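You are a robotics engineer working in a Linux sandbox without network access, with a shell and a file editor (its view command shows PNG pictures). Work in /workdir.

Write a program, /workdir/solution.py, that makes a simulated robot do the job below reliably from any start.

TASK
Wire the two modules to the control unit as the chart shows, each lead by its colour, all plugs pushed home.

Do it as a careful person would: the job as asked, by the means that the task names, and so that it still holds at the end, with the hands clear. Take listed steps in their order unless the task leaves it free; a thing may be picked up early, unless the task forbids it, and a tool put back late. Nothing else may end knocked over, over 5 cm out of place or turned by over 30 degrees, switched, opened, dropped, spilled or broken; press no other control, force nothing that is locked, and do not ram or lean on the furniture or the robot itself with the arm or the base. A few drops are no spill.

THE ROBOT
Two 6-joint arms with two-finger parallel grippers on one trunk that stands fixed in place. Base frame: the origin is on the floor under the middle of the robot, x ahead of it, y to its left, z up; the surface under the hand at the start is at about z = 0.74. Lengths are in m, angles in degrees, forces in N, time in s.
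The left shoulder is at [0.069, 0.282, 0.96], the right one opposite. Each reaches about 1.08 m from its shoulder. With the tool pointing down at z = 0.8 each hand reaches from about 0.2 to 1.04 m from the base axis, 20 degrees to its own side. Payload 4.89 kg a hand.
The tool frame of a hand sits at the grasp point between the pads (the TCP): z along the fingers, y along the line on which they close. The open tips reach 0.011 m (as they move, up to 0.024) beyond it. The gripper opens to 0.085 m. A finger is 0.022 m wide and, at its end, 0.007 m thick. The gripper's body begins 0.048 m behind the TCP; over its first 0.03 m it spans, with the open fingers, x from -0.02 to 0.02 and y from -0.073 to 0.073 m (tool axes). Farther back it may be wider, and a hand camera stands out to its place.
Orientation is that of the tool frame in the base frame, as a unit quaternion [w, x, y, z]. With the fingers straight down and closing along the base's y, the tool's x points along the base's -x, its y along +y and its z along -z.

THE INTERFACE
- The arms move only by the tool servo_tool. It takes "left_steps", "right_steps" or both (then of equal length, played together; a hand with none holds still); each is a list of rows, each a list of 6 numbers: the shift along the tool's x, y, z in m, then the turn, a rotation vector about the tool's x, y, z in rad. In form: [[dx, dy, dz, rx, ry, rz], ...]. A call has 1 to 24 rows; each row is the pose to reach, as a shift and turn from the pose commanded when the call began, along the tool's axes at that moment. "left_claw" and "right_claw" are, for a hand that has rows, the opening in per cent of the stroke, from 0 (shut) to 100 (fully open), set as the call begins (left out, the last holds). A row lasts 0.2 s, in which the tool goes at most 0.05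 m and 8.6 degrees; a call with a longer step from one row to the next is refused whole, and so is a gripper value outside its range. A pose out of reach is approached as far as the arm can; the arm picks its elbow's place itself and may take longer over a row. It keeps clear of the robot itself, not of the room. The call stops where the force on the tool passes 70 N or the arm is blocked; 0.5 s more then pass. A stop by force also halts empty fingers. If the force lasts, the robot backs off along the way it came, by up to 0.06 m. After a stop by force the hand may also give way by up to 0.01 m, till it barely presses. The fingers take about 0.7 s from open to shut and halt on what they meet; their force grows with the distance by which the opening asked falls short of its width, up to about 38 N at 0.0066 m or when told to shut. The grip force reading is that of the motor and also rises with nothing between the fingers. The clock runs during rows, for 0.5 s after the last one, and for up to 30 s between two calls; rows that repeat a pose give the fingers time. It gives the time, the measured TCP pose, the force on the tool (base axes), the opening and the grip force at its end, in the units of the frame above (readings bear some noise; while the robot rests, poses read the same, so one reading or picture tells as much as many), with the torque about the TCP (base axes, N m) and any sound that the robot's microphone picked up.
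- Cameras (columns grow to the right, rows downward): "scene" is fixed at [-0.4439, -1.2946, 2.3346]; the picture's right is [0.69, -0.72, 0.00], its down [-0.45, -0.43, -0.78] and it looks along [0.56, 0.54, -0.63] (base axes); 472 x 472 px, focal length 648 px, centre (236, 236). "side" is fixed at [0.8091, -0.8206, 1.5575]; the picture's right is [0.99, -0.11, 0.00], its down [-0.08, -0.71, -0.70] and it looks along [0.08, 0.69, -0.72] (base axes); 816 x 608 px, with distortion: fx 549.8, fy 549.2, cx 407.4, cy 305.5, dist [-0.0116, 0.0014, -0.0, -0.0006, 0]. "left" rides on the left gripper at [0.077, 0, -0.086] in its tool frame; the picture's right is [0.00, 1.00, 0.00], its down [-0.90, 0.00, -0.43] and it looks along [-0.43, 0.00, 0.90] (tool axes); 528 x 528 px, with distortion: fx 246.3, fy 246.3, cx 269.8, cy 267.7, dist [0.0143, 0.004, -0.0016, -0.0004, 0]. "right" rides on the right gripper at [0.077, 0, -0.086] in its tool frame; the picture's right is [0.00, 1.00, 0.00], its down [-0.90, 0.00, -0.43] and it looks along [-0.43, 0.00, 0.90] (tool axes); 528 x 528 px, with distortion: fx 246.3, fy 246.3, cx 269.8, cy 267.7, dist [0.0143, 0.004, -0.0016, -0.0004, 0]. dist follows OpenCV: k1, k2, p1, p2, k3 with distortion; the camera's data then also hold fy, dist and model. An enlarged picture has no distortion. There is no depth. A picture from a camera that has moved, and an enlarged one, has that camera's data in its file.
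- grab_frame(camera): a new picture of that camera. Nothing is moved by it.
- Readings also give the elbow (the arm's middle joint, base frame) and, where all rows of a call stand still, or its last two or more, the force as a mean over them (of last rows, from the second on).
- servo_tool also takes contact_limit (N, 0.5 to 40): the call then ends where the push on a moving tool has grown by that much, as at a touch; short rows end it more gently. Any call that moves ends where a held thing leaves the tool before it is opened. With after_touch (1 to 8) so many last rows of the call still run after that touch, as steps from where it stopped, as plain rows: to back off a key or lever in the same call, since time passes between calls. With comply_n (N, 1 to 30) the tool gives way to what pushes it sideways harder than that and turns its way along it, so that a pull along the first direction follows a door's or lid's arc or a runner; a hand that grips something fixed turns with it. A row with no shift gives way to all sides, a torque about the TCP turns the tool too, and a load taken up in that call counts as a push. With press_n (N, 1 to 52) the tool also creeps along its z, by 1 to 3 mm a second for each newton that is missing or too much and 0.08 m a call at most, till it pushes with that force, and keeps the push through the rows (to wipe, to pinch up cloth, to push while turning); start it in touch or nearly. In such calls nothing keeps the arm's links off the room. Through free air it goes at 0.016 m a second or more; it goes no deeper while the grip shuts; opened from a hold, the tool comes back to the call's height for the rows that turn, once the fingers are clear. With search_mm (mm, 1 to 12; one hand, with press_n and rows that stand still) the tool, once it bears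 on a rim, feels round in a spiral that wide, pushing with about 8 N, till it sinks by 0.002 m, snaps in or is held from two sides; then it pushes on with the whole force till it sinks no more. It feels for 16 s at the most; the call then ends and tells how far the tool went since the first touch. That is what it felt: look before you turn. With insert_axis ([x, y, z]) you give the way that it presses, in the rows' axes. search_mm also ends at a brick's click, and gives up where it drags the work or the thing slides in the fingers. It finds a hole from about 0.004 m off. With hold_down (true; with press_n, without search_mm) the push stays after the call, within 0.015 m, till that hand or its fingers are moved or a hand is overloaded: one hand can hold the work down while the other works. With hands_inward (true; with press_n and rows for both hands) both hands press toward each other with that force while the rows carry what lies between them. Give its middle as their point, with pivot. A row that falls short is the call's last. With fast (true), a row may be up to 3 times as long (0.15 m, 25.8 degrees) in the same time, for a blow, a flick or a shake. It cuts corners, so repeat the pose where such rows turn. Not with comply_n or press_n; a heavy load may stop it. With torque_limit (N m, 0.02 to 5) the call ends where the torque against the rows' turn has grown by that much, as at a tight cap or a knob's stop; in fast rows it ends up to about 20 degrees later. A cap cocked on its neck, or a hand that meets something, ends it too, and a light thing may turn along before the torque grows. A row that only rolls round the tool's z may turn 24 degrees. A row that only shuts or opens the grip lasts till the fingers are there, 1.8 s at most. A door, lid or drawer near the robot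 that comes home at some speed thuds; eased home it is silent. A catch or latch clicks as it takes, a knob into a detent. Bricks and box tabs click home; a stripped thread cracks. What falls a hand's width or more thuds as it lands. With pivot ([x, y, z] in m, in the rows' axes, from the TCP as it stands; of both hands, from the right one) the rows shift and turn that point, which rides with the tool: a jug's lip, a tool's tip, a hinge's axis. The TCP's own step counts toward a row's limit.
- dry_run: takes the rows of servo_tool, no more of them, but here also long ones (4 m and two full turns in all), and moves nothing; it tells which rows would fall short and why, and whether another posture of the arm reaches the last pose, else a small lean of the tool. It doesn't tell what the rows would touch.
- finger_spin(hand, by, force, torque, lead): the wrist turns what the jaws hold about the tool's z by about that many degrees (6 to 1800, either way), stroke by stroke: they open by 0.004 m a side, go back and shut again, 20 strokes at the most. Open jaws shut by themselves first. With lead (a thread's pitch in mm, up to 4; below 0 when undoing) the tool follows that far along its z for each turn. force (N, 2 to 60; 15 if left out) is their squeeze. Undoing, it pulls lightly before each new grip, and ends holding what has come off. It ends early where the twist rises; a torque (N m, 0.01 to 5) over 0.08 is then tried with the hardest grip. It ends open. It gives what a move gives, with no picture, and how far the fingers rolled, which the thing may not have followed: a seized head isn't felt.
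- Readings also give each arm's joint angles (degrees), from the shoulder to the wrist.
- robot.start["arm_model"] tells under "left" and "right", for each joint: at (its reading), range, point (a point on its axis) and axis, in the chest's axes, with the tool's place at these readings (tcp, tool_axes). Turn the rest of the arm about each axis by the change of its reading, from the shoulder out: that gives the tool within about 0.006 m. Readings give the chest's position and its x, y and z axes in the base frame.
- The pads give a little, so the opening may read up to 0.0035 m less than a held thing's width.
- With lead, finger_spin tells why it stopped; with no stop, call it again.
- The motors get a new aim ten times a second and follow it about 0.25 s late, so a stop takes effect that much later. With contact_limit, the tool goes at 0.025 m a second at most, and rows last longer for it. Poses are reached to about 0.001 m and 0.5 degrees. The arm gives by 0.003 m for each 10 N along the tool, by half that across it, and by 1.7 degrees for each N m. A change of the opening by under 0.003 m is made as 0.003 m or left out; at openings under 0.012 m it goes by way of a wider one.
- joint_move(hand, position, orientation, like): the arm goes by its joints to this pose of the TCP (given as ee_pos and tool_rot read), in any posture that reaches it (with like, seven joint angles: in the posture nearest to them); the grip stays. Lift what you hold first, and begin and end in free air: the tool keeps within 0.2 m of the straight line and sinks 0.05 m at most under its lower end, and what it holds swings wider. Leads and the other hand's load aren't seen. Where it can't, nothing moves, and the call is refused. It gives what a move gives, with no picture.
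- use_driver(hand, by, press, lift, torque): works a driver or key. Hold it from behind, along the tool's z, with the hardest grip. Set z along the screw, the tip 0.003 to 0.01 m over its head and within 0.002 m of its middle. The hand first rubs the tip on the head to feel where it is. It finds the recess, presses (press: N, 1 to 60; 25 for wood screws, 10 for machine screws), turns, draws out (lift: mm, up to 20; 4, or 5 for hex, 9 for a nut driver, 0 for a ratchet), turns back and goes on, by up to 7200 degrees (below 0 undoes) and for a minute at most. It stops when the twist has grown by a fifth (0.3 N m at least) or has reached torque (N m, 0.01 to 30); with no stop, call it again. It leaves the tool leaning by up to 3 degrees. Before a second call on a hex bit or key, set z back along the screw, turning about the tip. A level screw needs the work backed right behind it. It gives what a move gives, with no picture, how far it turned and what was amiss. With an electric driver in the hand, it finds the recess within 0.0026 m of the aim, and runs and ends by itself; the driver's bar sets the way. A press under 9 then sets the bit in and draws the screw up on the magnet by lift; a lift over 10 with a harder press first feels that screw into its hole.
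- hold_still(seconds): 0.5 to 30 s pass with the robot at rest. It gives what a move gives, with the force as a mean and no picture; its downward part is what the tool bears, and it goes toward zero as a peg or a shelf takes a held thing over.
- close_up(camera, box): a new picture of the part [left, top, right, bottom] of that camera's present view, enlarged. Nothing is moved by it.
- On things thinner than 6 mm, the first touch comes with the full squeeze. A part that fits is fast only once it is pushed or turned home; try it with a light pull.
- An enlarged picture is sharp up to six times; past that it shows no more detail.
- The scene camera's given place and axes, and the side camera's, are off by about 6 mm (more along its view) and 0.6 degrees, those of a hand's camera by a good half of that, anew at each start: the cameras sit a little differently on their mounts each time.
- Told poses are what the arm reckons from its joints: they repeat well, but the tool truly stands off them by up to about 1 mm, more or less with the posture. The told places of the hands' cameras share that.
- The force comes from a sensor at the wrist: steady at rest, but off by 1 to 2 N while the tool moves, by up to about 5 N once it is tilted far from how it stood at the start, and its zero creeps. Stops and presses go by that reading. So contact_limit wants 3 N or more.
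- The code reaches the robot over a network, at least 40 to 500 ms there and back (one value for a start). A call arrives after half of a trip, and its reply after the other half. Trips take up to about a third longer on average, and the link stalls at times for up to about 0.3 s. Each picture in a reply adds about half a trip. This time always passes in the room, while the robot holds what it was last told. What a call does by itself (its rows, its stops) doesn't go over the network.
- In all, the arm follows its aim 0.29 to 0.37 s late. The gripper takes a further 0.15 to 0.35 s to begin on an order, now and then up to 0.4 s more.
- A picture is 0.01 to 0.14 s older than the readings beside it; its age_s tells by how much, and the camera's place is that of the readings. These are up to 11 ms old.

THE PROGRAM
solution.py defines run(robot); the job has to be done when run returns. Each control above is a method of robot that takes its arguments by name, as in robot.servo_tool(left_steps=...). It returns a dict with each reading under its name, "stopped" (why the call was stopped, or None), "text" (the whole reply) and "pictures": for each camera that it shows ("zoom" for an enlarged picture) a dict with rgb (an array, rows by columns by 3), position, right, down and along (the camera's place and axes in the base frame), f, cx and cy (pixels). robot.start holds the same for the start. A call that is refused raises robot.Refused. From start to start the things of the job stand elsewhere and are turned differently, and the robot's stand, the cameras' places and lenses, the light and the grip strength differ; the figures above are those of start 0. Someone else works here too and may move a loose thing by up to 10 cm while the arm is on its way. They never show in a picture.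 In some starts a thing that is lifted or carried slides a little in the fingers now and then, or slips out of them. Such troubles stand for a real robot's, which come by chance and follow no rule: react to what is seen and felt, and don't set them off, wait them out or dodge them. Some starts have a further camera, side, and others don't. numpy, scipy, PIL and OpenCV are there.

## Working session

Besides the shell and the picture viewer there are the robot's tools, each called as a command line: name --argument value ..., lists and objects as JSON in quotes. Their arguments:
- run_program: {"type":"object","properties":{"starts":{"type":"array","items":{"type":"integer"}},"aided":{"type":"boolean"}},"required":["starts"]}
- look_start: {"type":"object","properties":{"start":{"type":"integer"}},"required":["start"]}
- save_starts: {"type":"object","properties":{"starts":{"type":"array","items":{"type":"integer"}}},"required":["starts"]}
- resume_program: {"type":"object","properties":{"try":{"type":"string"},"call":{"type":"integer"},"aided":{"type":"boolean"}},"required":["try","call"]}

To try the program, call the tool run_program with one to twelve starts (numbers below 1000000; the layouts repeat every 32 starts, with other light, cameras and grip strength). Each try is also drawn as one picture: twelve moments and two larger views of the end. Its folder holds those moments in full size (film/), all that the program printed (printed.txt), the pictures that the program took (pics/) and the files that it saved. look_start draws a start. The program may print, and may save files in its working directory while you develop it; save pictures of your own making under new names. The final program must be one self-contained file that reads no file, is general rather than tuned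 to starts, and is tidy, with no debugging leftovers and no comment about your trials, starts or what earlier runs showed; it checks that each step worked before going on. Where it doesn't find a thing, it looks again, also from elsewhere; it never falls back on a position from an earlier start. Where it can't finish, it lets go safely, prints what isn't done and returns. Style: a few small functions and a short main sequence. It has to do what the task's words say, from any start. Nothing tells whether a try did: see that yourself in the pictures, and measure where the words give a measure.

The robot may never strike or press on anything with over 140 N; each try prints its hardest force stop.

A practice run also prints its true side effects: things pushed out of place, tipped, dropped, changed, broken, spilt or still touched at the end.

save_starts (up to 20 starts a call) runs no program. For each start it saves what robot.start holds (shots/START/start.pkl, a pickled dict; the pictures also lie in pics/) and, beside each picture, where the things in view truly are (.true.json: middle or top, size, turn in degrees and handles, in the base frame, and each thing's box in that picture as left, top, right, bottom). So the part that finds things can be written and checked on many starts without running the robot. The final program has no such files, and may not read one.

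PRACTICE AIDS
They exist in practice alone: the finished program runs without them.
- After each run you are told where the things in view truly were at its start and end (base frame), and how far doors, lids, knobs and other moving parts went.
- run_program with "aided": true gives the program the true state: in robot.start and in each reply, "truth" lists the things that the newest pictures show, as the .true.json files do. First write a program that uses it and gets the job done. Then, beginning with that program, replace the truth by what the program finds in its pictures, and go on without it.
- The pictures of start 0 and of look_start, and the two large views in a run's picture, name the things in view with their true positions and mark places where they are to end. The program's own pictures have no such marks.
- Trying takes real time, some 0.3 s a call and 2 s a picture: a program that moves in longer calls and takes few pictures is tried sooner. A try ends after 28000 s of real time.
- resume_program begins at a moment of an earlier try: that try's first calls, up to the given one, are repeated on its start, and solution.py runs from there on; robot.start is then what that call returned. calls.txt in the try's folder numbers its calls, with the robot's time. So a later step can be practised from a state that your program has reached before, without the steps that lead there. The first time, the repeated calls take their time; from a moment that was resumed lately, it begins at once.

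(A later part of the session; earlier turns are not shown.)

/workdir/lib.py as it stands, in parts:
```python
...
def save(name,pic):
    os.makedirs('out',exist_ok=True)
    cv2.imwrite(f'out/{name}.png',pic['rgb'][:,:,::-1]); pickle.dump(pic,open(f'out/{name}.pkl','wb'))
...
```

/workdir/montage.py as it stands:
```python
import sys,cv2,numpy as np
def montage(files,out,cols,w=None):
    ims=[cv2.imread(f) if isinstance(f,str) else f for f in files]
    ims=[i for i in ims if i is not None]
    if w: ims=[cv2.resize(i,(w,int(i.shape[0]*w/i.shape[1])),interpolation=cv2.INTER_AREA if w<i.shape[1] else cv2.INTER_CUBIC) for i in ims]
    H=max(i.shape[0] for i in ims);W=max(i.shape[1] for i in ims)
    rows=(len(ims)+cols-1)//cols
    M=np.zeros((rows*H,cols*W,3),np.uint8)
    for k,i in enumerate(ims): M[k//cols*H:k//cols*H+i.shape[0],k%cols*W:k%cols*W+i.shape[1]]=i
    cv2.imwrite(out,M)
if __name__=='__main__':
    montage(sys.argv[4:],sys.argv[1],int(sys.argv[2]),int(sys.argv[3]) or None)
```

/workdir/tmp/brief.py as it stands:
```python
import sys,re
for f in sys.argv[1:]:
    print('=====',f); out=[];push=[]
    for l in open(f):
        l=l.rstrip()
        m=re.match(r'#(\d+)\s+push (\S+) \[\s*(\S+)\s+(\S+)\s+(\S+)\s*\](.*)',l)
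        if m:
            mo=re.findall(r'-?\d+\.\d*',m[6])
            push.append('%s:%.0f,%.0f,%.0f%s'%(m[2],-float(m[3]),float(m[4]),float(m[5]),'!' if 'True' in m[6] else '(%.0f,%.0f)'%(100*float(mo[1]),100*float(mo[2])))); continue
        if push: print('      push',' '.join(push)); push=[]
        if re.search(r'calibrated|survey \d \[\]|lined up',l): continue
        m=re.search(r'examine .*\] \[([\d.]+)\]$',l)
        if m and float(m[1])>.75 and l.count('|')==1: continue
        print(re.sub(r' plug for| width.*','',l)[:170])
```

```bash
cd /workdir; grep -n -B7 -A7 "CAUGHT" runs/012_start37/log.txt | cut -c1-210; echo ......; grep -n -B7 -A22 "CAUGHT" runs/012_start38/log.txt | cut -c1-210; echo .....; grep -n -B7 -A7 "CAUGHT" runs/012_start41/log.txt | cut -c1-210
```

```text
129-#268   gripped left 0.0168 off [-0.6 -0.2 -0.3|-0 -0 0] [-0.2 -1.5  1. ] yaw 0 tilt 15 tips 1.9
130-#270 survey 1 [] {orange: [([733.0 -328.5 746.8|-82 2 2], 0.97)], blue: [([681.7 -337.0 746.4|-87 0 2], 0.95)]}
131-#272   examine blue plug for unit LINK [681.4 -335.5 748.0|-88 -1 -0] [0.97]
132-#274   examine blue plug for unit LINK [681.5 -335.1 748.9|-88 0 0] [0.95]
133-#276   gripped right 0.0168 off [0.4 0.0 0.0|0 0 0] [-0.2  0.4  0.3] yaw 0 tilt 15 tips 1.4
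134-#276 == give_slack blue plug for A IN 0
135-#277    STOP left stopped in row 4 (left hand): the force on the tool changed  [-0.2 -6.1  0.5]
136:#277    CAUGHT left [-0.2 -6.1  0.5] 3 6
137-the left hand was caught on its way
138-#279    STOP left stopped in row 4 (left hand): the force on the tool changed  [ 0.1 -6.7 -0.2]
139:#279    CAUGHT left [ 0.1 -6.7 -0.2] 3 7
140-the left hand was caught on its way
141-#282 == connect blue plug for unit LINK 0
142-#285   box unit [0.1 -0.6 0.9|-0 0 0] 0.67
143-#288   hold [0.7 0.2 1.3|-0 -0 -0] 0.81 true <0.4 0.7 0.8 tilt 90> width 0.0168
144-#290     push 5.8 [-6.6  0.3  1.4] [0.   0.06 0.01]
145-#291     push 4.0 [-13.7  -1.7   1.1] [0.06 0.02 0.03]
146-#292     push 0.2 [-9.7 -0.9  1.2] True
......
147-#308   gripped left 0.0169 off [-0.5 -0.4 0.4|0 0 0] [-0.2  0.4  0.7] yaw 0 tilt 15 tips 1.2
148-#310 survey 1 [] {orange: [([763.4 -333.2 746.0|-86 1 5], 0.95)], blue: [([733.0 -298.0 745.9|-87 0 4], 0.98)]}
149-#312   examine blue plug for unit LINK [733.1 -297.1 748.0|-87 -1 -0] [0.97]
150-#314   examine blue plug for unit LINK [733.3 -296.8 748.8|-87 0 -0] [0.95]
151-#316   gripped right 0.0173 off [-0.2 -0.0 0.3|-0 -0 0] [-0.8 -0.3  0.7] yaw 0 tilt 15 tips 1.2
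152-#316 == give_slack blue plug for A IN 0
153-#317    STOP left stopped in row 5 (left hand): the force on the tool changed  [ 0.5 -4.3 -0.2]
154:#317    CAUGHT left [ 0.5 -4.3 -0.2] 4 6
155-the left hand was caught on its way
156-#322 == connect blue plug for unit LINK 0
157-#325   box unit [0.1 -0.5 0.9|0 0 0] 0.67
158-#328   hold [0.9 0.6 1.0|-0 0 -0] 0.75 true <0.6 0.8 0.1 tilt 90> width 0.0169
159-#331     push 6.3 [-8.3 -0.2  3.5] [-0.02 -0.09 -0.03]
160-#332     push 4.8 [-14.2  -3.5   3.5] [ 0.03 -0.07  0.02]
161-#333     push 1.2 [-10.6  -1.3   2.3] True
162-#338   box unit [-0.3 0.1 1.0|-0 0 0] 0.77
163-#338   is_home blue plug for unit LINK [-0.9 0.3 0.0|-0 0 0] 0.9 true <-0.5 0.3 -0.2 tilt 90>
164-#338 == connect blue plug for A IN 0
165-#341 survey 1 [] {blue: [([661.7 321.0 747.0|102 -3 -3], 0.71)]}
166-#343   examine blue plug for A IN [662.1 321.6 746.8|101 -0 0] [0.53] [662.4 319.5 749.3|101 -1 88] 0.89 <0.8 -1.4 1.1 tilt 90>
167-#345   examine blue plug for A IN [661.2 324.8 745.0|102 0 -0] [0.82]
168-#347   examine blue plug for A IN [661.4 324.5 745.1|101 0 -0] [0.8] [662.7 319.8 749.3|101 -1 87] 0.86 <0.6 -1.4 0.7 tilt 90>
169-#349   examine blue plug for A IN [661.5 324.6 745.1|101 0 -0] [0.77] [662.7 320.0 749.0|101 -1 86] 0.85 <0.4 -1.1 0.6 tilt 90>
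170-#351   gripped left 0.0158 off [0.0 -0.1 -0.4|0 0 0] [-0.5 -0.1  0.8] yaw 0 tilt 15 tips 1.8
171-#353   box A [-0.3 -0.3 1.2|0 0 0] 0.4
172-#356   hold [5.3 0.4 -1.3|0 0 0] 0.58 [3.5 0.4 -1.7|0 -12 0] 0.69 true <-0.2 0.6 0.2 tilt 90> width 0.0158
173-#358   hold [0.1 0.2 -0.3|0 -0 0] 0.64 true <-2.9 -0.4 1.9 tilt 79> width 0.0158
174-#361     push 8.0 [-13.2   2.2   2.7] [-0.    0.03 -0.01]
175-#362     push 7.9 [-23.    3.5   5.5] [-0.    0.08 -0.04]
176-#363     push 8.2 [-31.4   3.3   5.5] [ 0.05  0.15 -0.04]
.....
117-#246 survey 1 [] {orange: [([723.8 -220.2 747.8|-83 1 0], 0.97)], blue: [([694.8 -228.2 746.3|-96 -1 1], 0.97), ([681.1 -26.3 747.6|-103 -1 -3], 0.9)]}
118-#246 make_ready blue plug for B IN [694.8 -228.2 748.0|-96 0 0] turn 96
119-#248   examine blue plug for B IN [694.3 -226.7 749.2|-98 -0 2] [0.86]
120-#250   examine blue plug for B IN [694.8 -226.6 749.4|-97 0 2] [0.85]
121-#252   gripped right 0.0299 off [0.7 -0.1 -0.2|0 0 0] [ 0.5 -1.1  0.4] yaw 90 tilt 15 tips 10.2
122-#252   lay blue plug for B IN [749.8 -268.2 748.0|-80 0 0] cost 0.047
123-#253    STOP right stopped in row 4 (right hand): the force on the tool changed [ 1.4  4.6 -1.2]
124:#253    CAUGHT right [ 1.4  4.6 -1.2] 3 8
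125-the right hand was caught on its way
126-#262 == take_first_blue_lead blue plug for A OUT 1
127-#269 survey 2 [] {orange: [([730.5 -215.5 747.1|-87 3 2], 0.95)], blue: [([663.6 -233.6 747.1|-96 4 2], 0.95), ([682.4 -32.2 746.5|-101 2 2], 0.95), ([672.8 333.7 746.1|100 2 -4], 0.95), ([810.9 530.3 746.6
128-#269   blue order blue plug for A OUT blue plug for B IN [-0.023, -0.023, 0.008, 0.059]
129-#270 survey 1 [] {blue: [([682.5 -32.0 746.6|-101 2 1], 0.95), ([811.0 530.5 746.6|75 2 -1], 0.95), ([672.8 333.7 746.3|100 1 -4], 0.95)]}
130-#272   examine blue plug for A OUT [672.2 332.2 748.2|101 -1 -0] [0.97]
131-#274   examine blue plug for A OUT [672.5 332.1 749.0|101 1 -0] [0.95]
```

```bash
cd /workdir; for s in 32 34 37 38 39 40 41 43 44 45 46; do echo "== $s"; grep -v "^#" runs/012_start$s/log.txt; grep "real time" runs/012_start$s/log.txt; grep -n "blue order\|taut" runs/012_start$s/log.txt | cut -c1-170; done
```

```text
== 32
#398 real time 18:38:17 1494 {servo_tool: 1348, grab_frame: 30, close_up: 67}
117:#249   blue order blue plug for A OUT blue plug for B IN [0.002, 0.002, -0.017, -0.003]
128:#268   taut True slack 0.029 went 0.0144 [ 0.  -2.7 -1. ] [0.7 3.1 0.5]
== 34
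#394 real time 18:37:56 1383 {servo_tool: 1262, grab_frame: 23, close_up: 60}
111:#240   blue order blue plug for A OUT blue plug for B IN [-0.003, -0.006, -0.009, 0.002]
121:#261   taut True slack 0.0154 went 0.0146 [-0.3 -1.4  0.3] [0.6 2.1 0. ]
== 37
the left hand was caught on its way
the left hand was caught on its way
stopped in row 3 (left hand): the held thing left the tool; the commanded pose is now the measured one
the blue plug for A IN slipped out
#380 real time 18:37:56 1453 {servo_tool: 1314, grab_frame: 26, close_up: 77}
94:#202   blue order blue plug for A OUT blue plug for B IN [-0.012, 0.04, -0.003, -0.003]
104:#221   taut True slack 0.0073 went 0.0137 [-0.2 -3.4  0.6] [ 0.3  2.9 -0.2]
== 38
the fingers didn't close squarely on the red plug for A +
the left hand was caught on its way
the blue plug for A IN isn't in its socket
#446 real time 18:37:53 1770 {servo_tool: 1612, grab_frame: 30, close_up: 78}
115:#248   blue order blue plug for A OUT blue plug for B IN [0.002, 0.002, -0.017, 0.023]
125:#267   taut True slack 0.0098 went 0.0152 [-0.2 -2.2 -0.4] [-0.5  2.6 -0.3]
== 39
#402 real time 18:38:14 1546 {servo_tool: 1391, grab_frame: 28, close_up: 83}
117:#250   blue order blue plug for A OUT blue plug for B IN [-0.014, -0.014, -0.001, 0.066]
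127:#269   taut True slack 0.0085 went 0.0138 [ 0.8 -3.   0.1] [ 0.   3.6 -0.1]
== 40
#351 real time 18:38:39 1326 {servo_tool: 1207, grab_frame: 20, close_up: 64}
95:#198   blue order blue plug for A OUT blue plug for B IN [0.004, 0.061, -0.006, -0.004]
105:#218   taut True slack 0.003 went 0.0096 [ 0.2 -2.  -0.6] [ 0.1  3.1 -1.2]
== 41
the right hand was caught on its way
#415 real time 18:37:57 1579 {servo_tool: 1430, grab_frame: 30, close_up: 76}
112:#236   blue order blue plug for A OUT blue plug for B IN [-0.02, -0.02, 0.011, 0.075]
128:#269   blue order blue plug for A OUT blue plug for B IN [-0.023, -0.023, 0.008, 0.059]
138:#287   taut True slack 0.0092 went 0.0141 [ 1.1 -2.8 -1.7] [-0.3  2.  -0.8]
== 43
#375 real time 18:38:14 1335 {servo_tool: 1209, grab_frame: 24, close_up: 59}
112:#233   blue order blue plug for A OUT blue plug for B IN [0.002, 0.065, -0.01, -0.01]
122:#251   taut True slack 0.0147 went 0.0175 [ 0.1 -3.  -0.2] [-1.1  3.  -1.4]
== 44
#370 real time 18:38:37 1287 {servo_tool: 1170, grab_frame: 21, close_up: 55}
101:#220   blue order blue plug for A OUT blue plug for B IN [0.003, 0.068, -0.013, -0.013]
111:#238   taut True slack 0.0055 went 0.01 [-0.5 -3.1  0.8] [ 0.   2.5 -0.9]
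== 45
#392 real time 18:38:17 1434 {servo_tool: 1298, grab_frame: 25, close_up: 65}
112:#238   blue order blue plug for A OUT blue plug for B IN [0.003, 0.017, -0.018, -0.018]
122:#258   taut True slack 0.0196 went 0.014 [ 0.3 -5.2  0.6] [ 0.1  2.4 -1.2]
== 46
stopped in row 4 (left hand): the held thing left the tool; the commanded pose is now the measured one
the blue plug for A IN slipped out
#447 real time 18:38:41 1646 {servo_tool: 1491, grab_frame: 30, close_up: 80}
119:#253   blue order blue plug for A OUT blue plug for B IN [-0.001, -0.001, -0.014, -0.008]
129:#272   taut True slack 0.0089 went 0.0148 [-0.1 -2.8 -0.4] [1.  2.3 0.2]
```

```bash
cd /workdir; python3 tmp/brief.py runs/012_start38/log.txt | sed -n '/#338 == connect/,$p' | cut -c1-190 | head -50; echo; python3 tmp/brief.py runs/012_start37/log.txt | sed -n '/#276 == give/,$p' | cut -c1-190 | head -40; grep -n -B8 -A12 "squarely" runs/012_start38/log.txt | cut -c1-190
```

```text
#338 == connect blue A IN 0
#343   examine blue A IN [662.1 321.6 746.8|101 -0 0] [0.53] [662.4 319.5 749.3|101 -1 88] 0.89 <0.8 -1.4 1.1 tilt 90>
#347   examine blue A IN [661.4 324.5 745.1|101 0 -0] [0.8] [662.7 319.8 749.3|101 -1 87] 0.86 <0.6 -1.4 0.7 tilt 90>
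#349   examine blue A IN [661.5 324.6 745.1|101 0 -0] [0.77] [662.7 320.0 749.0|101 -1 86] 0.85 <0.4 -1.1 0.6 tilt 90>
#351   gripped left 0.0158 off [0.0 -0.1 -0.4|0 0 0] [-0.5 -0.1  0.8] yaw 0 tilt 15 tips 1.8
#353   box A [-0.3 -0.3 1.2|0 0 0] 0.4
#356   hold [5.3 0.4 -1.3|0 0 0] 0.58 [3.5 0.4 -1.7|0 -12 0] 0.69 true <-0.2 0.6 0.2 tilt 90>
#358   hold [0.1 0.2 -0.3|0 -0 0] 0.64 true <-2.9 -0.4 1.9 tilt 79>
      push 8.0:13,2,3(3,-1) 7.9:23,4,6(8,-4) 8.2:31,3,6(15,-4) 5.9:34,3,8(25,-6) 3.3:36,3,9(21,-9) 0.0:35,2,7(16,-5) -4.0:29,3,8(27,-8) -11.0:20,2,4(11,-6)
#372   box A [2.7 1.2 1.1|-1 0 0] 0.55
#372   is_home blue A IN [-9.2 0.0 -0.0|-0 0 0] 0.2 true <0.6 -45.1 -0.3 tilt 90>
#374   box A [0.0 -0.1 1.3|-0 0 0] 0.44
#374   is_home blue A IN [-8.2 -0.0 -0.1|0 0 -0] 0.15 true <0.6 -45.0 -0.5 tilt 90>
#376   box A [-0.2 0.3 1.6|-0 0 0] 0.51
#376   is_home blue A IN [-8.0 0.0 -0.0|-0 0 0] 0.15 true <0.8 -45.2 -0.8 tilt 90>
the blue A IN isn't in its socket
#376 == connect blue A IN 1
#385   gripped left 0.0169 off [-0.2 -0.0 -0.4|-0 0 0] [-0.8 -0.2  1. ] yaw 0 tilt 15 tips 1.9
#387   box A [0.1 -0.3 1.1|0 0 0] 0.4
#390   hold [1.3 0.3 1.2|0 0 -0] 0.72 true <1.3 0.1 -0.0 tilt 90>
      push 5.5:5,1,3(-0,1) 4.0:12,2,4(4,1) 0.9:10,1,2(3,-1) -0.9:13,2,2!
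#400   box A [0.1 0.1 1.1|-0 0 0] 0.53
#400   is_home blue A IN [-0.1 -0.1 0.3|0 1 -0] 0.97 true <0.1 0.0 -0.3 tilt 90>
#400 == connect orange B + 0
#408   gripped right 0.0169 off [0.4 0.5 0.2|-0 -0 0] [-0.4 -0.1  0.7] yaw 0 tilt 15 tips 1.1
#410   box B [0.5 1.1 0.9|-0 0 0] 0.58
#413   hold [0.9 1.0 0.8|-0 -0 -0] 0.81 true <0.8 1.2 -0.1 tilt 90>
      push 7.0:8,-0,2(3,-2) 5.5:14,-1,4(6,-0) 4.4:20,-0,4(9,-1) 0.3:17,-0,3!
#423   box B [0.0 -0.1 0.9|0 0 0] 0.68
#423   is_home orange B + [-0.3 0.1 0.5|-0 1 -0] 0.97 true <-0.2 0.1 -0.1 tilt 89>
#423 == connect blue A IN 0
#425   box A [-0.3 0.2 1.2|0 0 0] 0.52
#425   is_home blue A IN [-0.1 -0.2 0.1|0 0 0] 0.97 true <0.4 -0.1 -0.4 tilt 90>
#425 == connect blue A OUT 0
#427   box A [0.6 0.5 1.0|-0 0 0] 0.66
#427   is_home blue A OUT [-0.3 -0.1 0.2|0 0 -0] 0.97 true <0.3 -0.1 -0.2 tilt 90>
#427 == connect red A + 0
#430   box A [-0.2 0.6 0.9|-0 0 0] 0.64
#430   is_home red A + [-0.7 -0.6 0.2|2 0 0] 0.97 true <-0.4 -0.5 -0.1 tilt 91>
#430 == connect orange A - 0
#432   box A [0.1 0.4 0.8|-0 0 0] 0.5
#432   is_home orange A - [-0.6 -0.0 0.7|0 0 -0] 0.97 true <0.1 -0.4 0.0 tilt 90>
#432 == connect red unit + 0
#434   box unit [-0.7 -0.7 1.3|0 0 0] 0.64
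#434   is_home red unit + [-0.0 0.2 -0.2|-1 0 0] 0.95 true <0.6 0.4 -0.5 tilt 90>
#434 == connect blue unit LINK 0
#437   box unit [0.6 0.7 1.0|-0 0 0] 0.78
#437   is_home blue unit LINK [-1.0 0.1 -0.1|1 -0 0] 0.87 true <-0.5 0.3 -0.2 tilt 91>
#437 == connect black unit - 0
#439   box unit [0.4 0.5 0.7|0 0 0] 0.64

#276 == give_slack blue A IN 0
#277    STOP left stopped in row 4 (left hand): the force on the tool changed  [-0.2 -6.1  0.5]
#277    CAUGHT left [-0.2 -6.1  0.5] 3 6
the left hand was caught on its way
#279    STOP left stopped in row 4 (left hand): the force on the tool changed  [ 0.1 -6.7 -0.2]
#279    CAUGHT left [ 0.1 -6.7 -0.2] 3 7
the left hand was caught on its way
#282 == connect blue unit LINK 0
#285   box unit [0.1 -0.6 0.9|-0 0 0] 0.67
#288   hold [0.7 0.2 1.3|-0 -0 -0] 0.81 true <0.4 0.7 0.8 tilt 90>
      push 5.8:7,0,1(6,1) 4.0:14,-2,1(2,3) 0.2:10,-1,1!
#297   box unit [-0.1 -0.1 0.7|0 0 0] 0.76
#297   is_home blue unit LINK [-0.1 0.3 0.2|-0 0 0] 0.97 true <-0.4 0.8 0.1 tilt 90>
#297 == connect blue A IN 0
#306   gripped left 0.0168 off [-0.3 0.5 0.0|0 -0 0] [-0.6 -0.7  1.4] yaw 0 tilt 15 tips 1.5
#307    STOP left stopped in row 3 (left hand): the held thing left the tool;  [-0.7 -0.9  0.7]
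stopped in row 3 (left hand): the held thing left the tool; the commanded pose is now the measured one
the blue A IN slipped out
#309 == connect blue A IN 1
#317   gripped left 0.0168 off [0.2 -0.1 -0.2|-0 0 0] [-0.4 -0.7  1.5] yaw 0 tilt 15 tips 1.6
#319   box A [0.2 -0.6 1.2|-0 0 0] 0.41
#322   hold [1.0 -0.6 0.7|0 -0 -0] 0.67 true <0.5 -1.0 -0.3 tilt 90>
      push 5.2:8,1,2(-6,-2) 2.9:9,1,2(-3,1) 0.3:11,0,2!
#333   box A [-0.2 -0.3 1.2|0 0 0] 0.52
#333   is_home blue A IN [-0.1 0.1 0.3|0 1 0] 0.97 true <0.3 0.9 -0.4 tilt 89>
#333 == connect orange B + 0
#341   gripped right 0.0168 off [0.2 0.2 -0.1|0 0 0] [ 0.1 -0.1  0.7] yaw 0 tilt 15 tips 1.6
#343   box B [0.2 1.1 0.9|-0 0 0] 0.58
#346   hold [1.2 0.3 1.0|-0 0 -0] 0.75 true <1.3 0.6 0.2 tilt 90>
      push 6.5:8,-1,3(-2,-3) 5.0:11,-0,3(2,-10) 3.5:18,-1,4(-6,-10) -0.3:15,0,3!
#356   box B [-0.1 -0.1 0.6|-0 0 0] 0.67
#356   is_home orange B + [-0.3 0.0 0.3|0 1 -0] 0.97 true <-0.4 0.2 0.2 tilt 90>
#356 == connect blue A IN 0
#358   box A [-0.3 0.4 1.2|-0 0 0] 0.53
#358   is_home blue A IN [-0.2 -0.1 0.2|0 0 0] 0.97 true <0.6 -0.5 -0.4 tilt 90>
#358 == connect blue A OUT 0
#360   box A [0.2 0.4 0.9|-0 0 0] 0.66
#360   is_home blue A OUT [-0.5 -0.3 0.3|1 0 0] 0.97 true <0.2 -0.4 -0.1 tilt 90>
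#360 == connect red A + 0
#363   box A [-0.0 0.5 1.1|-0 0 0] 0.65
44-#113     push 1.8 [-12.2   0.3   2.3] True
45-#118   box unit [0.2 0.0 1.2|-0 0 0] 0.69
46-#118   is_home red plug for unit + [0.1 -0.1 -0.3|0 0 -0] 0.95 true <0.2 0.2 -0.4 tilt 90>
47-#118 == connect red plug for A + 0
48-#121 survey 1 [] {red: [([759.6 206.6 750.2|59 0 7], 0.86)], orange: [([645.2 176.2 747.0|112 -2 8], 0.83)], blue: [([708.9 270.5 746.9|98 -0 -3], 0.95), ([716.2 403.1 746.8|99 2 -4], 0.9
49-#123   examine red plug for A + [761.4 209.2 748.4|56 1 -4] [0.24] [758.7 207.7 751.6|59 -0 35] 0.7 <0.4 0.2 0.4 tilt 90>
50-#125   examine red plug for A + [759.4 212.8 748.2|58 -1 2] [0.27] [758.7 207.7 752.3|59 -1 131] 0.91 <0.4 -0.2 0.2 tilt 90>
51-#127   gripped left 0.023 off [-0.4 0.2 0.1|-0 0 0] [0.  0.1 1. ] yaw 0 tilt 15 tips 7.0
52:the fingers didn't close squarely on the red plug for A +
53-#129    STOP left stopped in row 1 (left hand): the force on the tool changed  [0.  0.  0.4]
54-#132 == connect red plug for A + 1
55-#135 survey 1 [] {red: [([778.9 227.0 747.4|56 3 -3], 0.98)], orange: [([645.0 175.7 746.8|113 -0 9], 0.88)], blue: [([708.9 270.5 746.0|98 -0 -3], 0.96), ([716.1 403.0 746.9|99 1 -5], 0.
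56-#137   examine red plug for A + [777.7 228.2 748.4|57 1 -0] [0.97]
57-#139   examine red plug for A + [777.7 228.0 749.6|57 2 -0] [0.95]
58-#141   gripped left 0.0173 off [-0.5 0.5 0.2|0 -0 -0] [0.6 0.5 0.2] yaw 0 tilt 15 tips 1.4
59-#143   box A [0.1 0.4 0.7|0 0 0] 0.61
60-#146   hold [1.3 1.0 0.5|-0 0 -0] 0.67 true <0.4 1.2 0.2 tilt 88> width 0.0169
61-#150     push 6.0 [-7.2  0.4  4.8] [-0.    0.07  0.01]
62-#151     push 4.5 [-11.6   1.3   3.3] [0.06 0.07 0.02]
63-#152     push 3.3 [-17.4   1.9   4.1] [0.04 0.13 0.03]
64-#153     push -0.4 [-12.4   1.    2.2] True
```

```bash
cd /workdir; python3 tmp/top.py tmp/m.png "first,clear_front,take_first_blue,connect blue plug for A IN" runs/012_start35; grep -n "==" runs/012_start35/log.txt | head -50 | cut -c1-100
```

```text
1:#0 == find_boxes 0
3:#22 == clear_front 0
6:#27 == move_out blue plug for unit LINK 0
13:#46 == move_out blue plug for A IN 0
20:#64 == move_out orange plug for A - 0
27:#81 == choose_outer_plug red plug for unit + 0
29:#83 == connect red plug for unit + 0
48:#119 == connect red plug for A + 0
61:#144 == choose_outer_plug black plug for unit - 0
63:#146 == connect black plug for unit - 0
81:#182 == connect black plug for B - 0
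94:#207 == connect orange plug for A - 0
108:#233 == take_first_blue_lead blue plug for A OUT 0
121:#259 == give_slack blue plug for A OUT 0
122:#260 == connect blue plug for B IN 0
130:#274 == connect blue plug for A OUT 0
138:#289 == take_both_ends blue plug for A IN 0
152:#344 == take_both_ends blue plug for A IN 1
164:#381 == connect blue plug for unit LINK 0
176:#436 == connect blue plug for unit LINK 1
186:#453 == connect blue plug for unit LINK 2
189:#481 == connect blue plug for unit LINK 3
192:#509 == connect blue plug for A IN 0
195:#537 == connect blue plug for A IN 1
198:#565 == connect blue plug for A IN 2
201:#593 == connect blue plug for A IN 3
204:#621 == connect orange plug for B + 0
216:#645 == connect blue plug for A IN 0
219:#673 == connect blue plug for A IN 1
222:#701 == connect blue plug for A IN 2
225:#729 == connect blue plug for A OUT 0
228:#732 == connect red plug for A + 0
231:#734 == connect orange plug for A - 0
234:#736 == connect red plug for unit + 0
237:#738 == connect blue plug for unit LINK 0
240:#766 == connect blue plug for unit LINK 1
243:#794 == connect blue plug for unit LINK 2
246:#822 == connect black plug for unit - 0
249:#825 == connect blue plug for B IN 0
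252:#827 == connect orange plug for B + 0
255:#829 == connect black plug for B - 0
258:#831 == park 0
```

```bash
cd /workdir; python3 tmp/top.py tmp/m.png "first,clear_front,move_out,take_first_blue,take_both_ends" runs/012_start35; sed -n '3,27p;108,165p' runs/012_start35/log.txt | cut -c1-330
```

```text
#22 == clear_front 0
#27 survey 2 [] {red: [([961.8 374.8 747.9|-159 -2 -1], 0.9)], black: [([792.8 -471.3 746.9|169 0 3], 0.86), ([805.8 -401.5 746.8|167 -3 -0], 0.81)], orange: [([715.4 -392.3 746.5|-100 2 3], 0.95), ([822.8 166.4 748.4|74 -1 1], 0.86)], blue: [([665.5 -363.9 746.3|-93 -2 1], 0.95), ([821.6 329.7 747.0|85 0 -2], 0.94), ([781.3 -23
#27 pairing 0.302 0.006
#27 == move_out blue plug for unit LINK 0
#29 survey 1 [] {black: [([806.2 -401.8 746.8|169 -0 3], 0.84), ([792.0 -471.1 747.1|168 -2 3], 0.83)], orange: [([715.3 -392.6 746.5|-100 2 3], 0.95)], blue: [([665.5 -363.8 746.7|-92 1 1], 0.95), ([781.2 -239.0 748.0|-96 -5 3], 0.91)]}
#31   examine blue plug for unit LINK [779.5 -238.9 749.7|-95 -0 2] [0.86]
#33   examine blue plug for unit LINK [779.6 -238.8 749.4|-95 0 3] [0.85]
#35   gripped right 0.03 off [-0.3 0.2 -0.3|0 0 -0] [-0.3 -0.2  0.1] yaw 90 tilt 15 tips 10.5
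#35   lay blue plug for unit LINK [651.2 -199.0 748.0|-118 0 0] cost 0.034
#46 survey 2 [] {red: [([962.2 373.8 747.7|-159 -2 -1], 0.9)], black: [([793.9 -473.2 747.2|168 -2 5], 0.83)], orange: [([716.9 -394.5 747.2|-100 3 2], 0.92), ([826.0 168.3 748.4|-109 1 -2], 0.83)], blue: [([667.6 -365.9 747.1|-91 2 4], 0.95), ([653.2 -200.8 748.1|-123 -0 4], 0.93), ([822.2 328.8 746.9|84 1 -1], 0.92), ([695.2 2
#46 == move_out blue plug for A IN 0
#48 survey 1 [] {red: [([961.8 374.4 748.0|-160 -3 -1], 0.88)], orange: [([823.4 165.6 749.0|73 -5 2], 0.86)], blue: [([821.6 329.3 747.0|85 0 -4], 0.95), ([694.5 207.4 747.3|88 -3 -4], 0.86)]}
#50   examine blue plug for A IN [820.6 329.4 747.8|85 -1 -0] [0.79]
#52   examine blue plug for A IN [821.0 329.7 748.6|85 -0 -0] [0.75]
#54   gripped left 0.0168 off [0.2 -0.1 0.7|-0 0 0] [0.3 0.  0.9] yaw 180 tilt 15 tips 0.8
#54   lay blue plug for A IN [756.6 329.3 748.0|84 0 0] cost 0.017
#64 survey 2 [] {red: [([962.4 374.5 747.6|-160 -3 -0], 0.9)], black: [([793.7 -472.4 747.1|166 -3 -0], 0.86)], orange: [([716.1 -393.9 747.1|-99 4 3], 0.94), ([805.6 169.8 748.1|75 -2 0], 0.84)], blue: [([666.9 -364.8 747.4|-90 2 3], 0.95), ([757.3 330.4 746.6|98 3 -4], 0.95), ([654.1 -200.5 747.1|-124 -1 5], 0.93), ([694.6 207
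#64 == move_out orange plug for A - 0
#66 survey 1 [] {red: [([961.8 374.5 747.7|-159 -3 -1], 0.9)], orange: [([805.7 169.8 747.7|74 -1 -0], 0.83)], blue: [([756.9 330.3 747.2|98 4 -5], 0.95), ([694.4 207.4 747.0|88 -4 -4], 0.86)]}
#68   examine orange plug for A - [804.7 171.8 749.6|73 1 -2] [0.85]
#70   examine orange plug for A - [805.1 172.4 749.1|73 1 -3] [0.85]
#72   gripped left 0.03 off [0.3 0.7 0.3|0 0 0] [ 0.3 -0.4  0.3] yaw -90 tilt 15 tips 9.8
#72   lay orange plug for A - [645.7 169.8 748.0|108 0 0] cost 0.042
#81 survey 2 [] {black: [([793.4 -468.1 747.4|170 -2 -3], 0.84), ([806.2 -398.7 747.4|170 -2 -2], 0.83), ([888.9 99.2 748.0|175 0 -0], 0.41)], orange: [([647.1 170.9 747.1|108 -2 -5], 0.93), ([719.1 -378.9 747.1|-102 -0 5], 0.88)], blue: [([696.6 208.2 746.1|86 2 -4], 0.95), ([758.1 331.2 747.4|-79 -0 -1], 0.88), ([667.2 -360.6 
#81 == choose_outer_plug red plug for unit + 0
#233 == take_first_blue_lead blue plug for A OUT 0
#239 survey 2 [] {orange: [([726.9 -333.6 747.4|-82 3 3], 0.95)], blue: [([667.3 -364.8 747.6|-90 3 3], 0.95), ([756.3 332.8 746.0|99 2 -5], 0.95), ([649.8 -205.3 749.0|-117 2 3], 0.95), ([694.6 207.6 747.2|87 -3 -3], 0.86)]}
#239   blue order blue plug for A OUT blue plug for B IN [-0.002, -0.002, 0.01, 0.057]
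#241 survey 1 [] {blue: [([756.2 333.1 746.4|98 2 -6], 0.95), ([694.8 207.5 747.0|88 -3 -5], 0.9)]}
#243   examine blue plug for A OUT [694.2 206.9 748.4|87 -1 -0] [0.97]
#245   examine blue plug for A OUT [694.1 207.0 749.3|87 1 -0] [0.93]
#247   gripped left 0.0172 off [0.1 -0.1 -0.4|-0 0 -0] [-0.2  0.4  0.1] yaw 0 tilt 15 tips 1.8
#249 survey 1 [] {orange: [([725.9 -331.7 745.6|-84 1 3], 0.95)], blue: [([665.7 -362.9 746.5|-92 2 0], 0.95), ([648.5 -203.2 746.8|-118 -2 -3], 0.9)]}
#251   examine blue plug for B IN [666.2 -361.2 748.6|-93 -1 -0] [0.97]
#253   examine blue plug for B IN [666.8 -360.9 749.1|-93 0 0] [0.95]
#255   gripped right 0.0168 off [-0.5 0.0 -0.3|-0 0 -0] [ 0.5 -0.7  0.6] yaw 0 tilt 15 tips 2.0
#258    STOP left stopped in row 6 (left hand): the force on the tool changed  [-0.3 -2.  -0.6]
#258   taut True slack 0.0036 went 0.009 [-0.3 -2.  -0.6] [0.9 2.1 0. ]
#259 == give_slack blue plug for A OUT 0
#260 == connect blue plug for B IN 0
#262   box B [-0.1 -1.6 1.3|0 0 0] 0.44
#265   hold [1.1 0.5 1.8|-0 0 -0] 0.72 true <1.6 0.0 0.7 tilt 90> width 0.0172
#267     push 5.4 [-5.9 -0.7  2.1] [0.06 0.02 0.03]
#268     push 4.2 [-12.   -1.2   3.8] [ 0.    0.01 -0.01]
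#269     push 0.7 [-8.1  0.1  1.9] True
#274   box B [0.1 -0.2 1.4|-0 0 0] 0.57
#274   is_home blue plug for B IN [-0.5 0.1 0.2|0 1 -0] 0.97 true <-0.3 0.7 -0.6 tilt 91>
#274 == connect blue plug for A OUT 0
#277   box A [-0.4 -0.7 1.0|-0 0 0] 0.58
#280   hold [0.1 0.3 1.4|0 0 0] 0.69 true <0.3 -0.3 0.5 tilt 90> width 0.0172
#282     push 5.9 [-8.4  0.7  1.9] [-0.   -0.04  0.  ]
#283     push 4.6 [-14.    0.5   3.2] [ 0.   -0.02 -0.  ]
#284     push 0.2 [-8.8  0.4  1.4] True
#289   box A [0.1 -0.3 0.9|-0 0 0] 0.67
#289   is_home blue plug for A OUT [-0.3 0.0 0.2|-0 0 -0] 0.95 true <0.0 -0.7 -0.1 tilt 90>
#289 == take_both_ends blue plug for A IN 0
#292 survey 1 [] {blue: [([760.6 309.1 746.8|84 3 -4], 0.95)]}
#294   examine blue plug for A IN [759.1 308.1 748.2|86 -1 -0] [0.97]
#296   examine blue plug for A IN [759.2 307.9 748.9|86 0 -0] [0.95]
#298   gripped left 0.0168 off [-0.8 -0.3 -0.3|0 0 -0] [-0.1  0.7  0.1] yaw 0 tilt 15 tips 1.9
#308 survey 5 [blue plug for unit LINK] {orange: [([726.4 -325.5 747.3|-81 3 3], 0.95)]}
#312   pull_in blue plug for unit LINK [624.0 33.2 743.0|-153 0 0]
#315   pinched 0.0032 [-0.6 -0.0 0.1|-0 -0 0]
#329 survey 5 [blue plug for unit LINK] {orange: [([722.8 -299.6 746.6|-80 2 4], 1.0)]}
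#333   pull_in blue plug for unit LINK [624.0 55.2 743.0|-150 0 0]
#336   pinched 0.0032 [-0.1 -0.1 -0.4|0 0 -0]
#337    STOP right stopped in row 5 (right hand): the force on the tool changed [ 1.1  4.4 -1.9]
#337    CAUGHT right [ 1.1  4.4 -1.9] 4 9
the right hand was caught on its way
#344 == take_both_ends blue plug for A IN 1
#348 survey 1 [] {blue: [([715.2 304.8 746.2|92 -1 -7], 0.98)]}
#350   examine blue plug for A IN [714.1 304.7 746.6|92 -0 -1] [0.55] [714.7 302.6 749.0|92 -1 87] 0.88 <0.9 -0.0 0.3 tilt 90>
#352   examine blue plug for A IN [714.0 308.2 744.9|92 -0 -0] [0.77] [714.0 308.1 744.3|92 -7 -0] 0.83 <-4.1 -0.9 5.0 tilt 90>
#354   examine blue plug for A IN [713.7 308.4 745.3|92 -1 -0] [0.8]
#356   gripped left 0.016 off [-0.2 0.4 0.1|-0 -0 -0] [-0.6  0.7  0.4] yaw 0 tilt 15 tips 1.5
#366 survey 5 [blue plug for unit LINK] {orange: [([717.7 -273.7 747.5|-82 1 -0], 0.97)]}
#370   pull_in blue plug for unit LINK [624.0 83.7 743.0|-150 0 0]
#373   pinched 0.0036 [0.2 -0.0 0.0|0 0 -0]
#374    STOP right stopped in row 5 (right hand): the force on the tool changed [ 0.5  4.1 -2.2]
#374    CAUGHT right [ 0.5  4.1 -2.2] 4 9
the right hand was caught on its way
#381 == connect blue plug for unit LINK 0
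#406 survey 10 [blue plug for unit LINK] {orange: [([718.2 -266.8 746.5|-79 1 -0], 0.97)], blue: [([685.4 300.4 746.2|99 -0 -7], 1.0)]}
```

View /workdir/tmp/m.png

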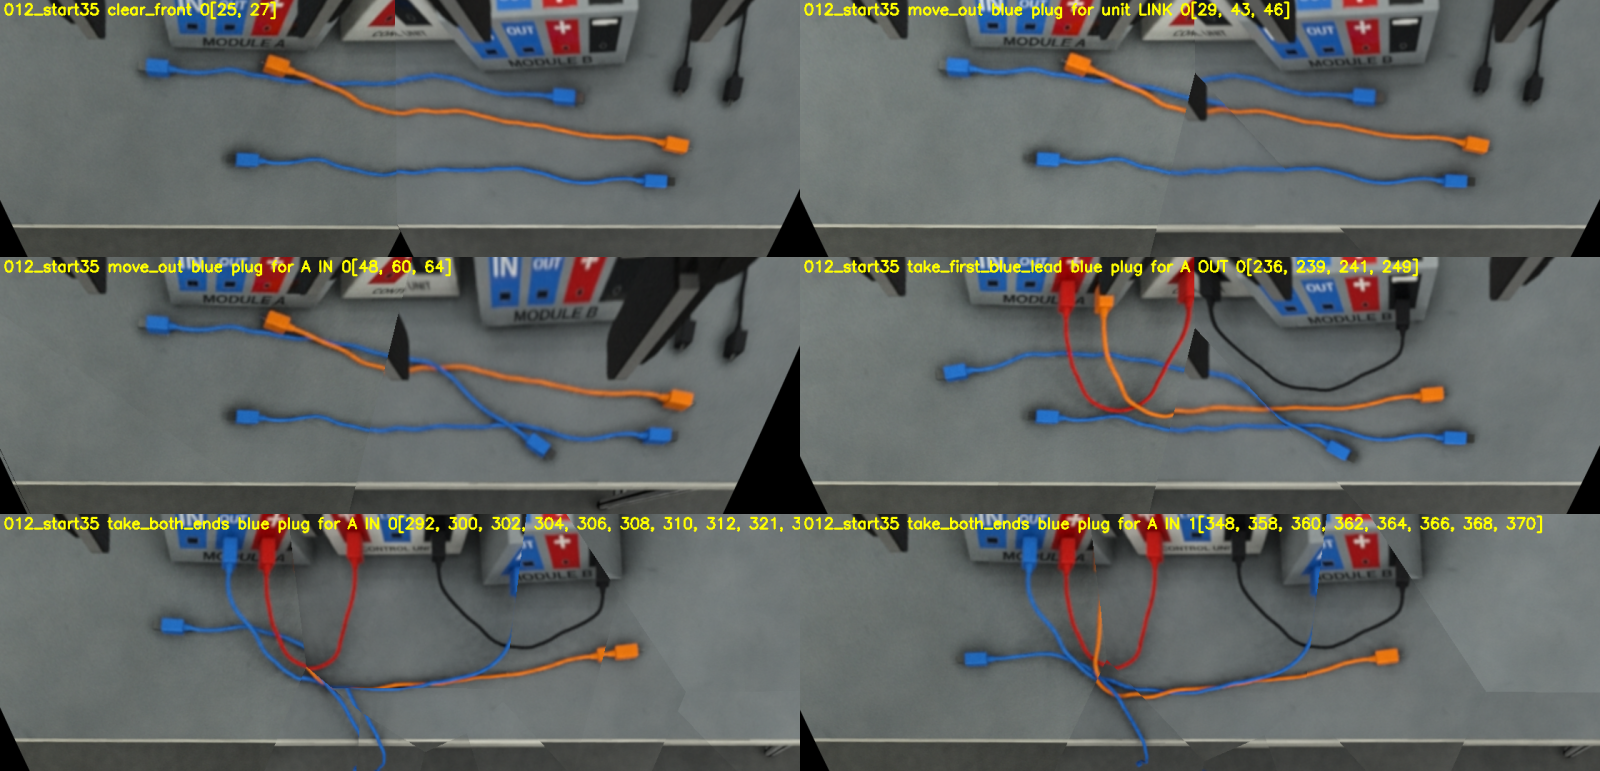

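```bash
cd /workdir; ls runs/012_start38/calls | tr '\n' ' '; python3 - <<'E'
from PIL import Image
import os
r='runs/012_start38/calls/'
ns=[345,349,356,358,383,390,125,139,146]
ns=[n for n in ns if os.path.exists(r+'%03d.jpg'%n)]
print(ns)
W=Image.new('RGB',(528*3,528*3))
for k,n in enumerate(ns):
    W.paste(Image.open(r+'%03d.jpg'%n).resize((528,528)),(528*(k%3),528*(k//3)))
W.resize((1350,1350)).save('tmp/m.png')
E
```

```text
002.jpg 004.jpg 006.jpg 008.jpg 010.jpg 013.jpg 015.jpg 017.jpg 019.jpg 021.jpg 024.jpg 026.jpg 028.jpg 030.jpg 032.jpg 041.jpg 043.jpg 045.jpg 048.jpg 050.jpg 059.jpg 061.jpg 064.jpg 066.jpg 068.jpg 077.jpg 080.jpg 082.jpg 084.jpg 086.jpg 088.jpg 097.jpg 099.jpg 101.jpg 106.jpg 109.jpg 118.jpg 121.jpg 123.jpg 125.jpg 135.jpg 137.jpg 139.jpg 143.jpg 146.jpg 158.jpg 160.jpg 161.jpg 163.jpg 165.jpg 174.jpg 176.jpg 178.jpg 183.jpg 186.jpg 195.jpg 198.jpg 200.jpg 202.jpg 206.jpg 209.jpg 220.jpg 223.jpg 225.jpg 227.jpg 231.jpg 234.jpg 243.jpg 246.jpg 248.jpg 250.jpg 252.jpg 254.jpg 258.jpg 260.jpg 262.jpg 271.jpg 274.jpg 283.jpg 286.jpg 289.jpg 299.jpg 302.jpg 304.jpg 306.jpg 310.jpg 312.jpg 314.jpg 325.jpg 328.jpg 338.jpg 341.jpg 343.jpg 345.jpg 347.jpg 349.jpg 353.jpg 356.jpg 358.jpg 372.jpg 374.jpg 376.jpg 379.jpg 381.jpg 383.jpg 387.jpg 390.jpg 400.jpg 402.jpg 404.jpg 406.jpg 410.jpg 413.jpg 423.jpg 425.jpg 427.jpg 430.jpg 432.jpg 434.jpg 437.jpg 439.jpg 441.jpg 443.jpg 445.jpg [345, 349, 356, 358, 383, 390, 125, 139, 146]
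```

View /workdir/tmp/m.png

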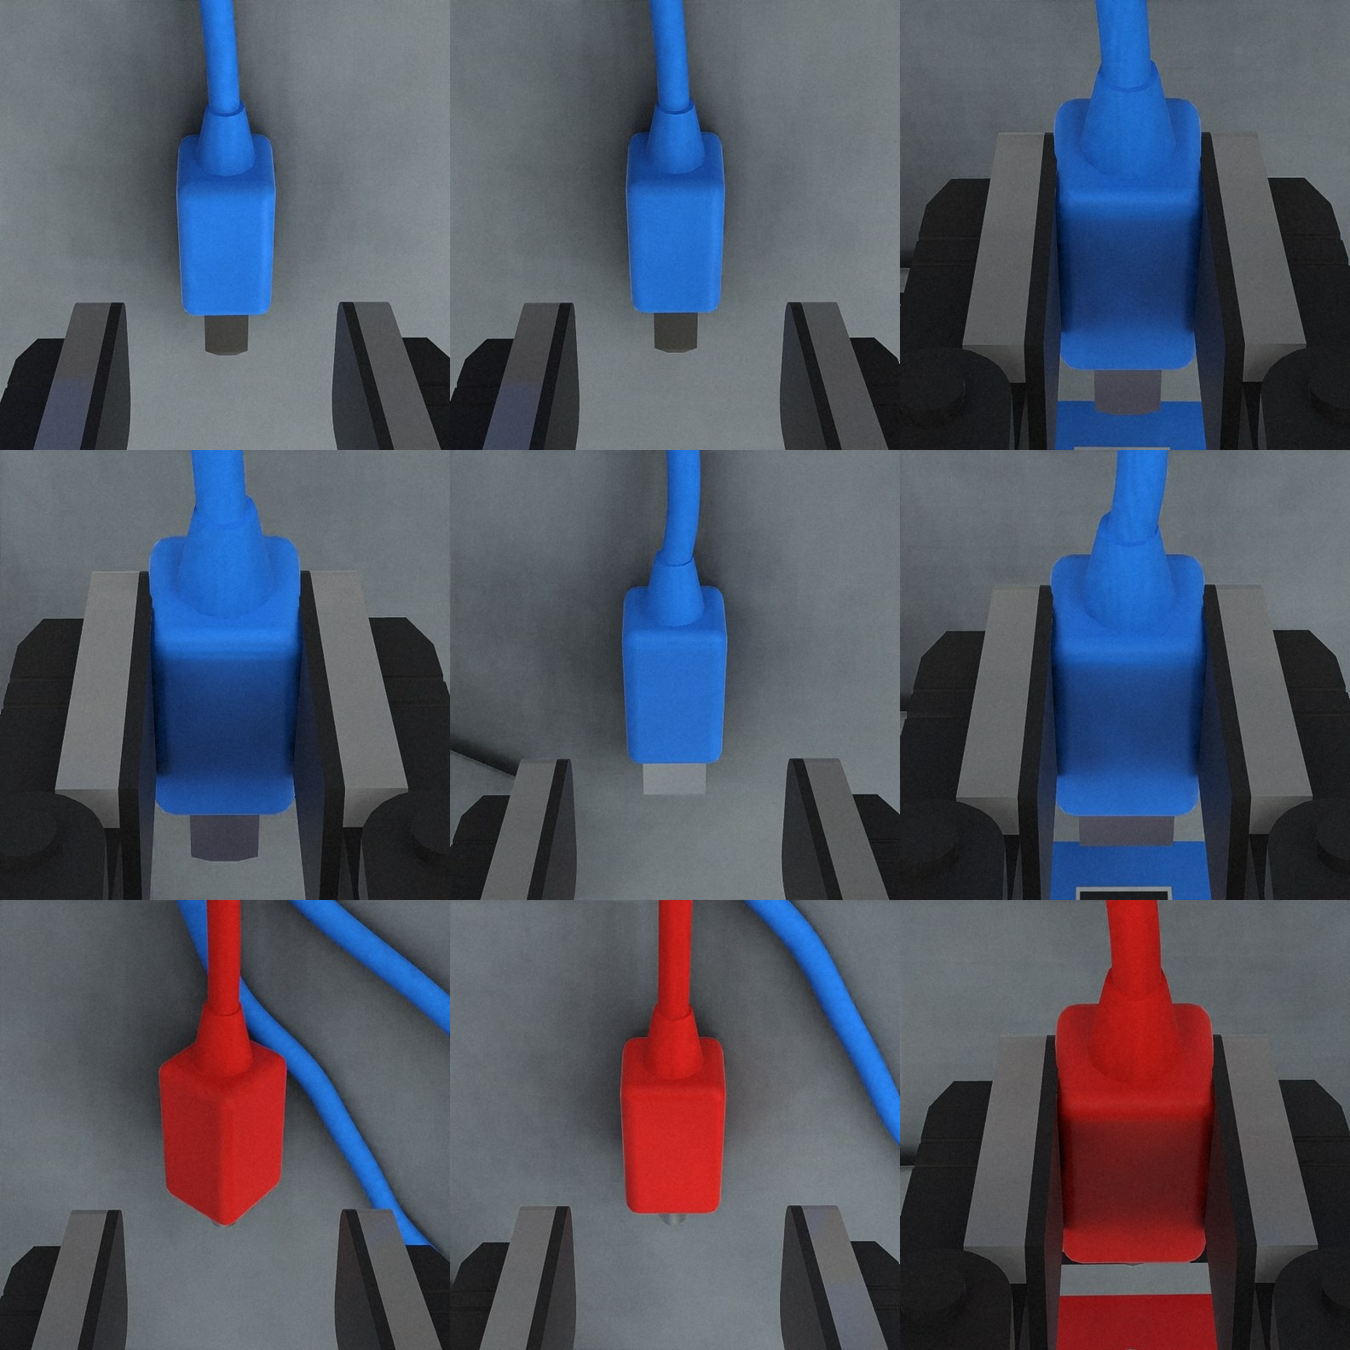

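```bash
cd /workdir; grep -h "gripped" runs/01[12]_start*/log.txt | grep "yaw 0\|yaw 180\|yaw -180" | awk '{print $4}' | sort | uniq -c; sed -n '165,192p' runs/012_start35/log.txt | cut -c1-200; python3 - <<'E'
from PIL import Image, ImageDraw
import os,glob
r='runs/012_start35/calls/'
al=[int(f[-7:-4]) for f in sorted(glob.glob(r+'*.jpg'))]
print([n for n in al if 300<n<460])
ns=[310,312,331,333,368,370,408,410,421]
ns=[min(al,key=lambda a:abs(a-n)) for n in ns]
W=Image.new('RGB',(528*3,528*3))
for k,n in enumerate(ns):
    im=Image.open(r+'%03d.jpg'%n).resize((528,528)); ImageDraw.Draw(im).text((5,5),str(n),fill=(255,255,0))
    W.paste(im,(528*(k%3),528*(k//3)))
W.resize((1350,1350)).save('tmp/m.png')
E
```

```text
      1 0.0
      1 0.0036
      1 0.0158
      2 0.016
     11 0.0166
     50 0.0167
    163 0.0168
     32 0.0169
      7 0.017
      7 0.0171
     39 0.0172
     22 0.0173
      2 0.0177
      1 0.0179
      1 0.0183
      1 0.023
#406 survey 10 [blue plug for unit LINK] {orange: [([718.2 -266.8 746.5|-79 1 -0], 0.97)], blue: [([685.4 300.4 746.2|99 -0 -7], 1.0)]}
#411   pull_in blue plug for unit LINK [624.0 74.7 743.0|-170 0 0]
#416   pinched 0.0036 [-0.0 0.0 -0.4|0 -0 0]
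#425 survey 2 [] {orange: [([719.6 -270.3 747.0|-78 1 -1], 0.92)], blue: [([703.9 133.6 747.7|17 0 7], 0.8)]}
#428   examine blue plug for unit LINK [703.9 130.3 749.4|18 3 10] [0.73]
#428   cables {blue: np.int64(0), red: np.int64(192), orange: np.int64(0), black: np.int64(0)}
#428   uncover blue plug for unit LINK -0.026
#431    STOP left stopped in row 5 (left hand): the force on the tool changed  [0.4 0.5 1.9]
#433   pinched 0.0 [0.3 -0.6 -10.5|-0 -0 -0]
#434    STOP left stopped in row 2 (left hand): the held thing left the tool;  [1.1 0.7 0. ]
stopped in row 2 (left hand): the held thing left the tool; the commanded pose is now the measured one
#436 == connect blue plug for unit LINK 1
#439 survey 1 [] {blue: [([692.0 125.3 747.8|3 2 11], 0.7)]}
#442   examine blue plug for unit LINK [690.6 125.5 749.0|-3 -0 2] [0.32] [689.2 125.3 751.0|4 2 17] 0.88 <0.4 0.3 -1.0 tilt 89>
#442   cables {blue: np.int64(0), red: np.int64(92), orange: np.int64(0), black: np.int64(1)}
#442   uncover blue plug for unit LINK -0.042
#445    STOP left stopped in row 4 (left hand): the force on the tool changed  [0.7 0.8 1. ]
#447   pinched 0.0036 [-0.1 0.2 -3.8|-0 0 0]
#449    HEARD heard: thud, thud
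#453   examine blue plug for unit LINK [644.3 122.3 748.0|4 0 0] [0.]
the blue plug for unit LINK isn't where it was
#453 == connect blue plug for unit LINK 2
#475 survey 10 [blue plug for unit LINK] {orange: [([721.6 -253.0 747.3|-82 1 1], 0.95)]}
the blue plug for unit LINK isn't seen
#481 == connect blue plug for unit LINK 3
#503 survey 10 [blue plug for unit LINK] {orange: [([722.4 -252.1 747.5|-82 1 0], 0.95)]}
the blue plug for unit LINK isn't seen
#509 == connect blue plug for A IN 0
[302, 304, 306, 308, 310, 312, 321, 323, 325, 327, 329, 331, 333, 348, 350, 352, 354, 358, 360, 362, 364, 366, 368, 370, 385, 387, 390, 393, 396, 398, 400, 402, 404, 406, 408, 411, 423, 425, 428, 439, 442, 453, 456, 458]
```

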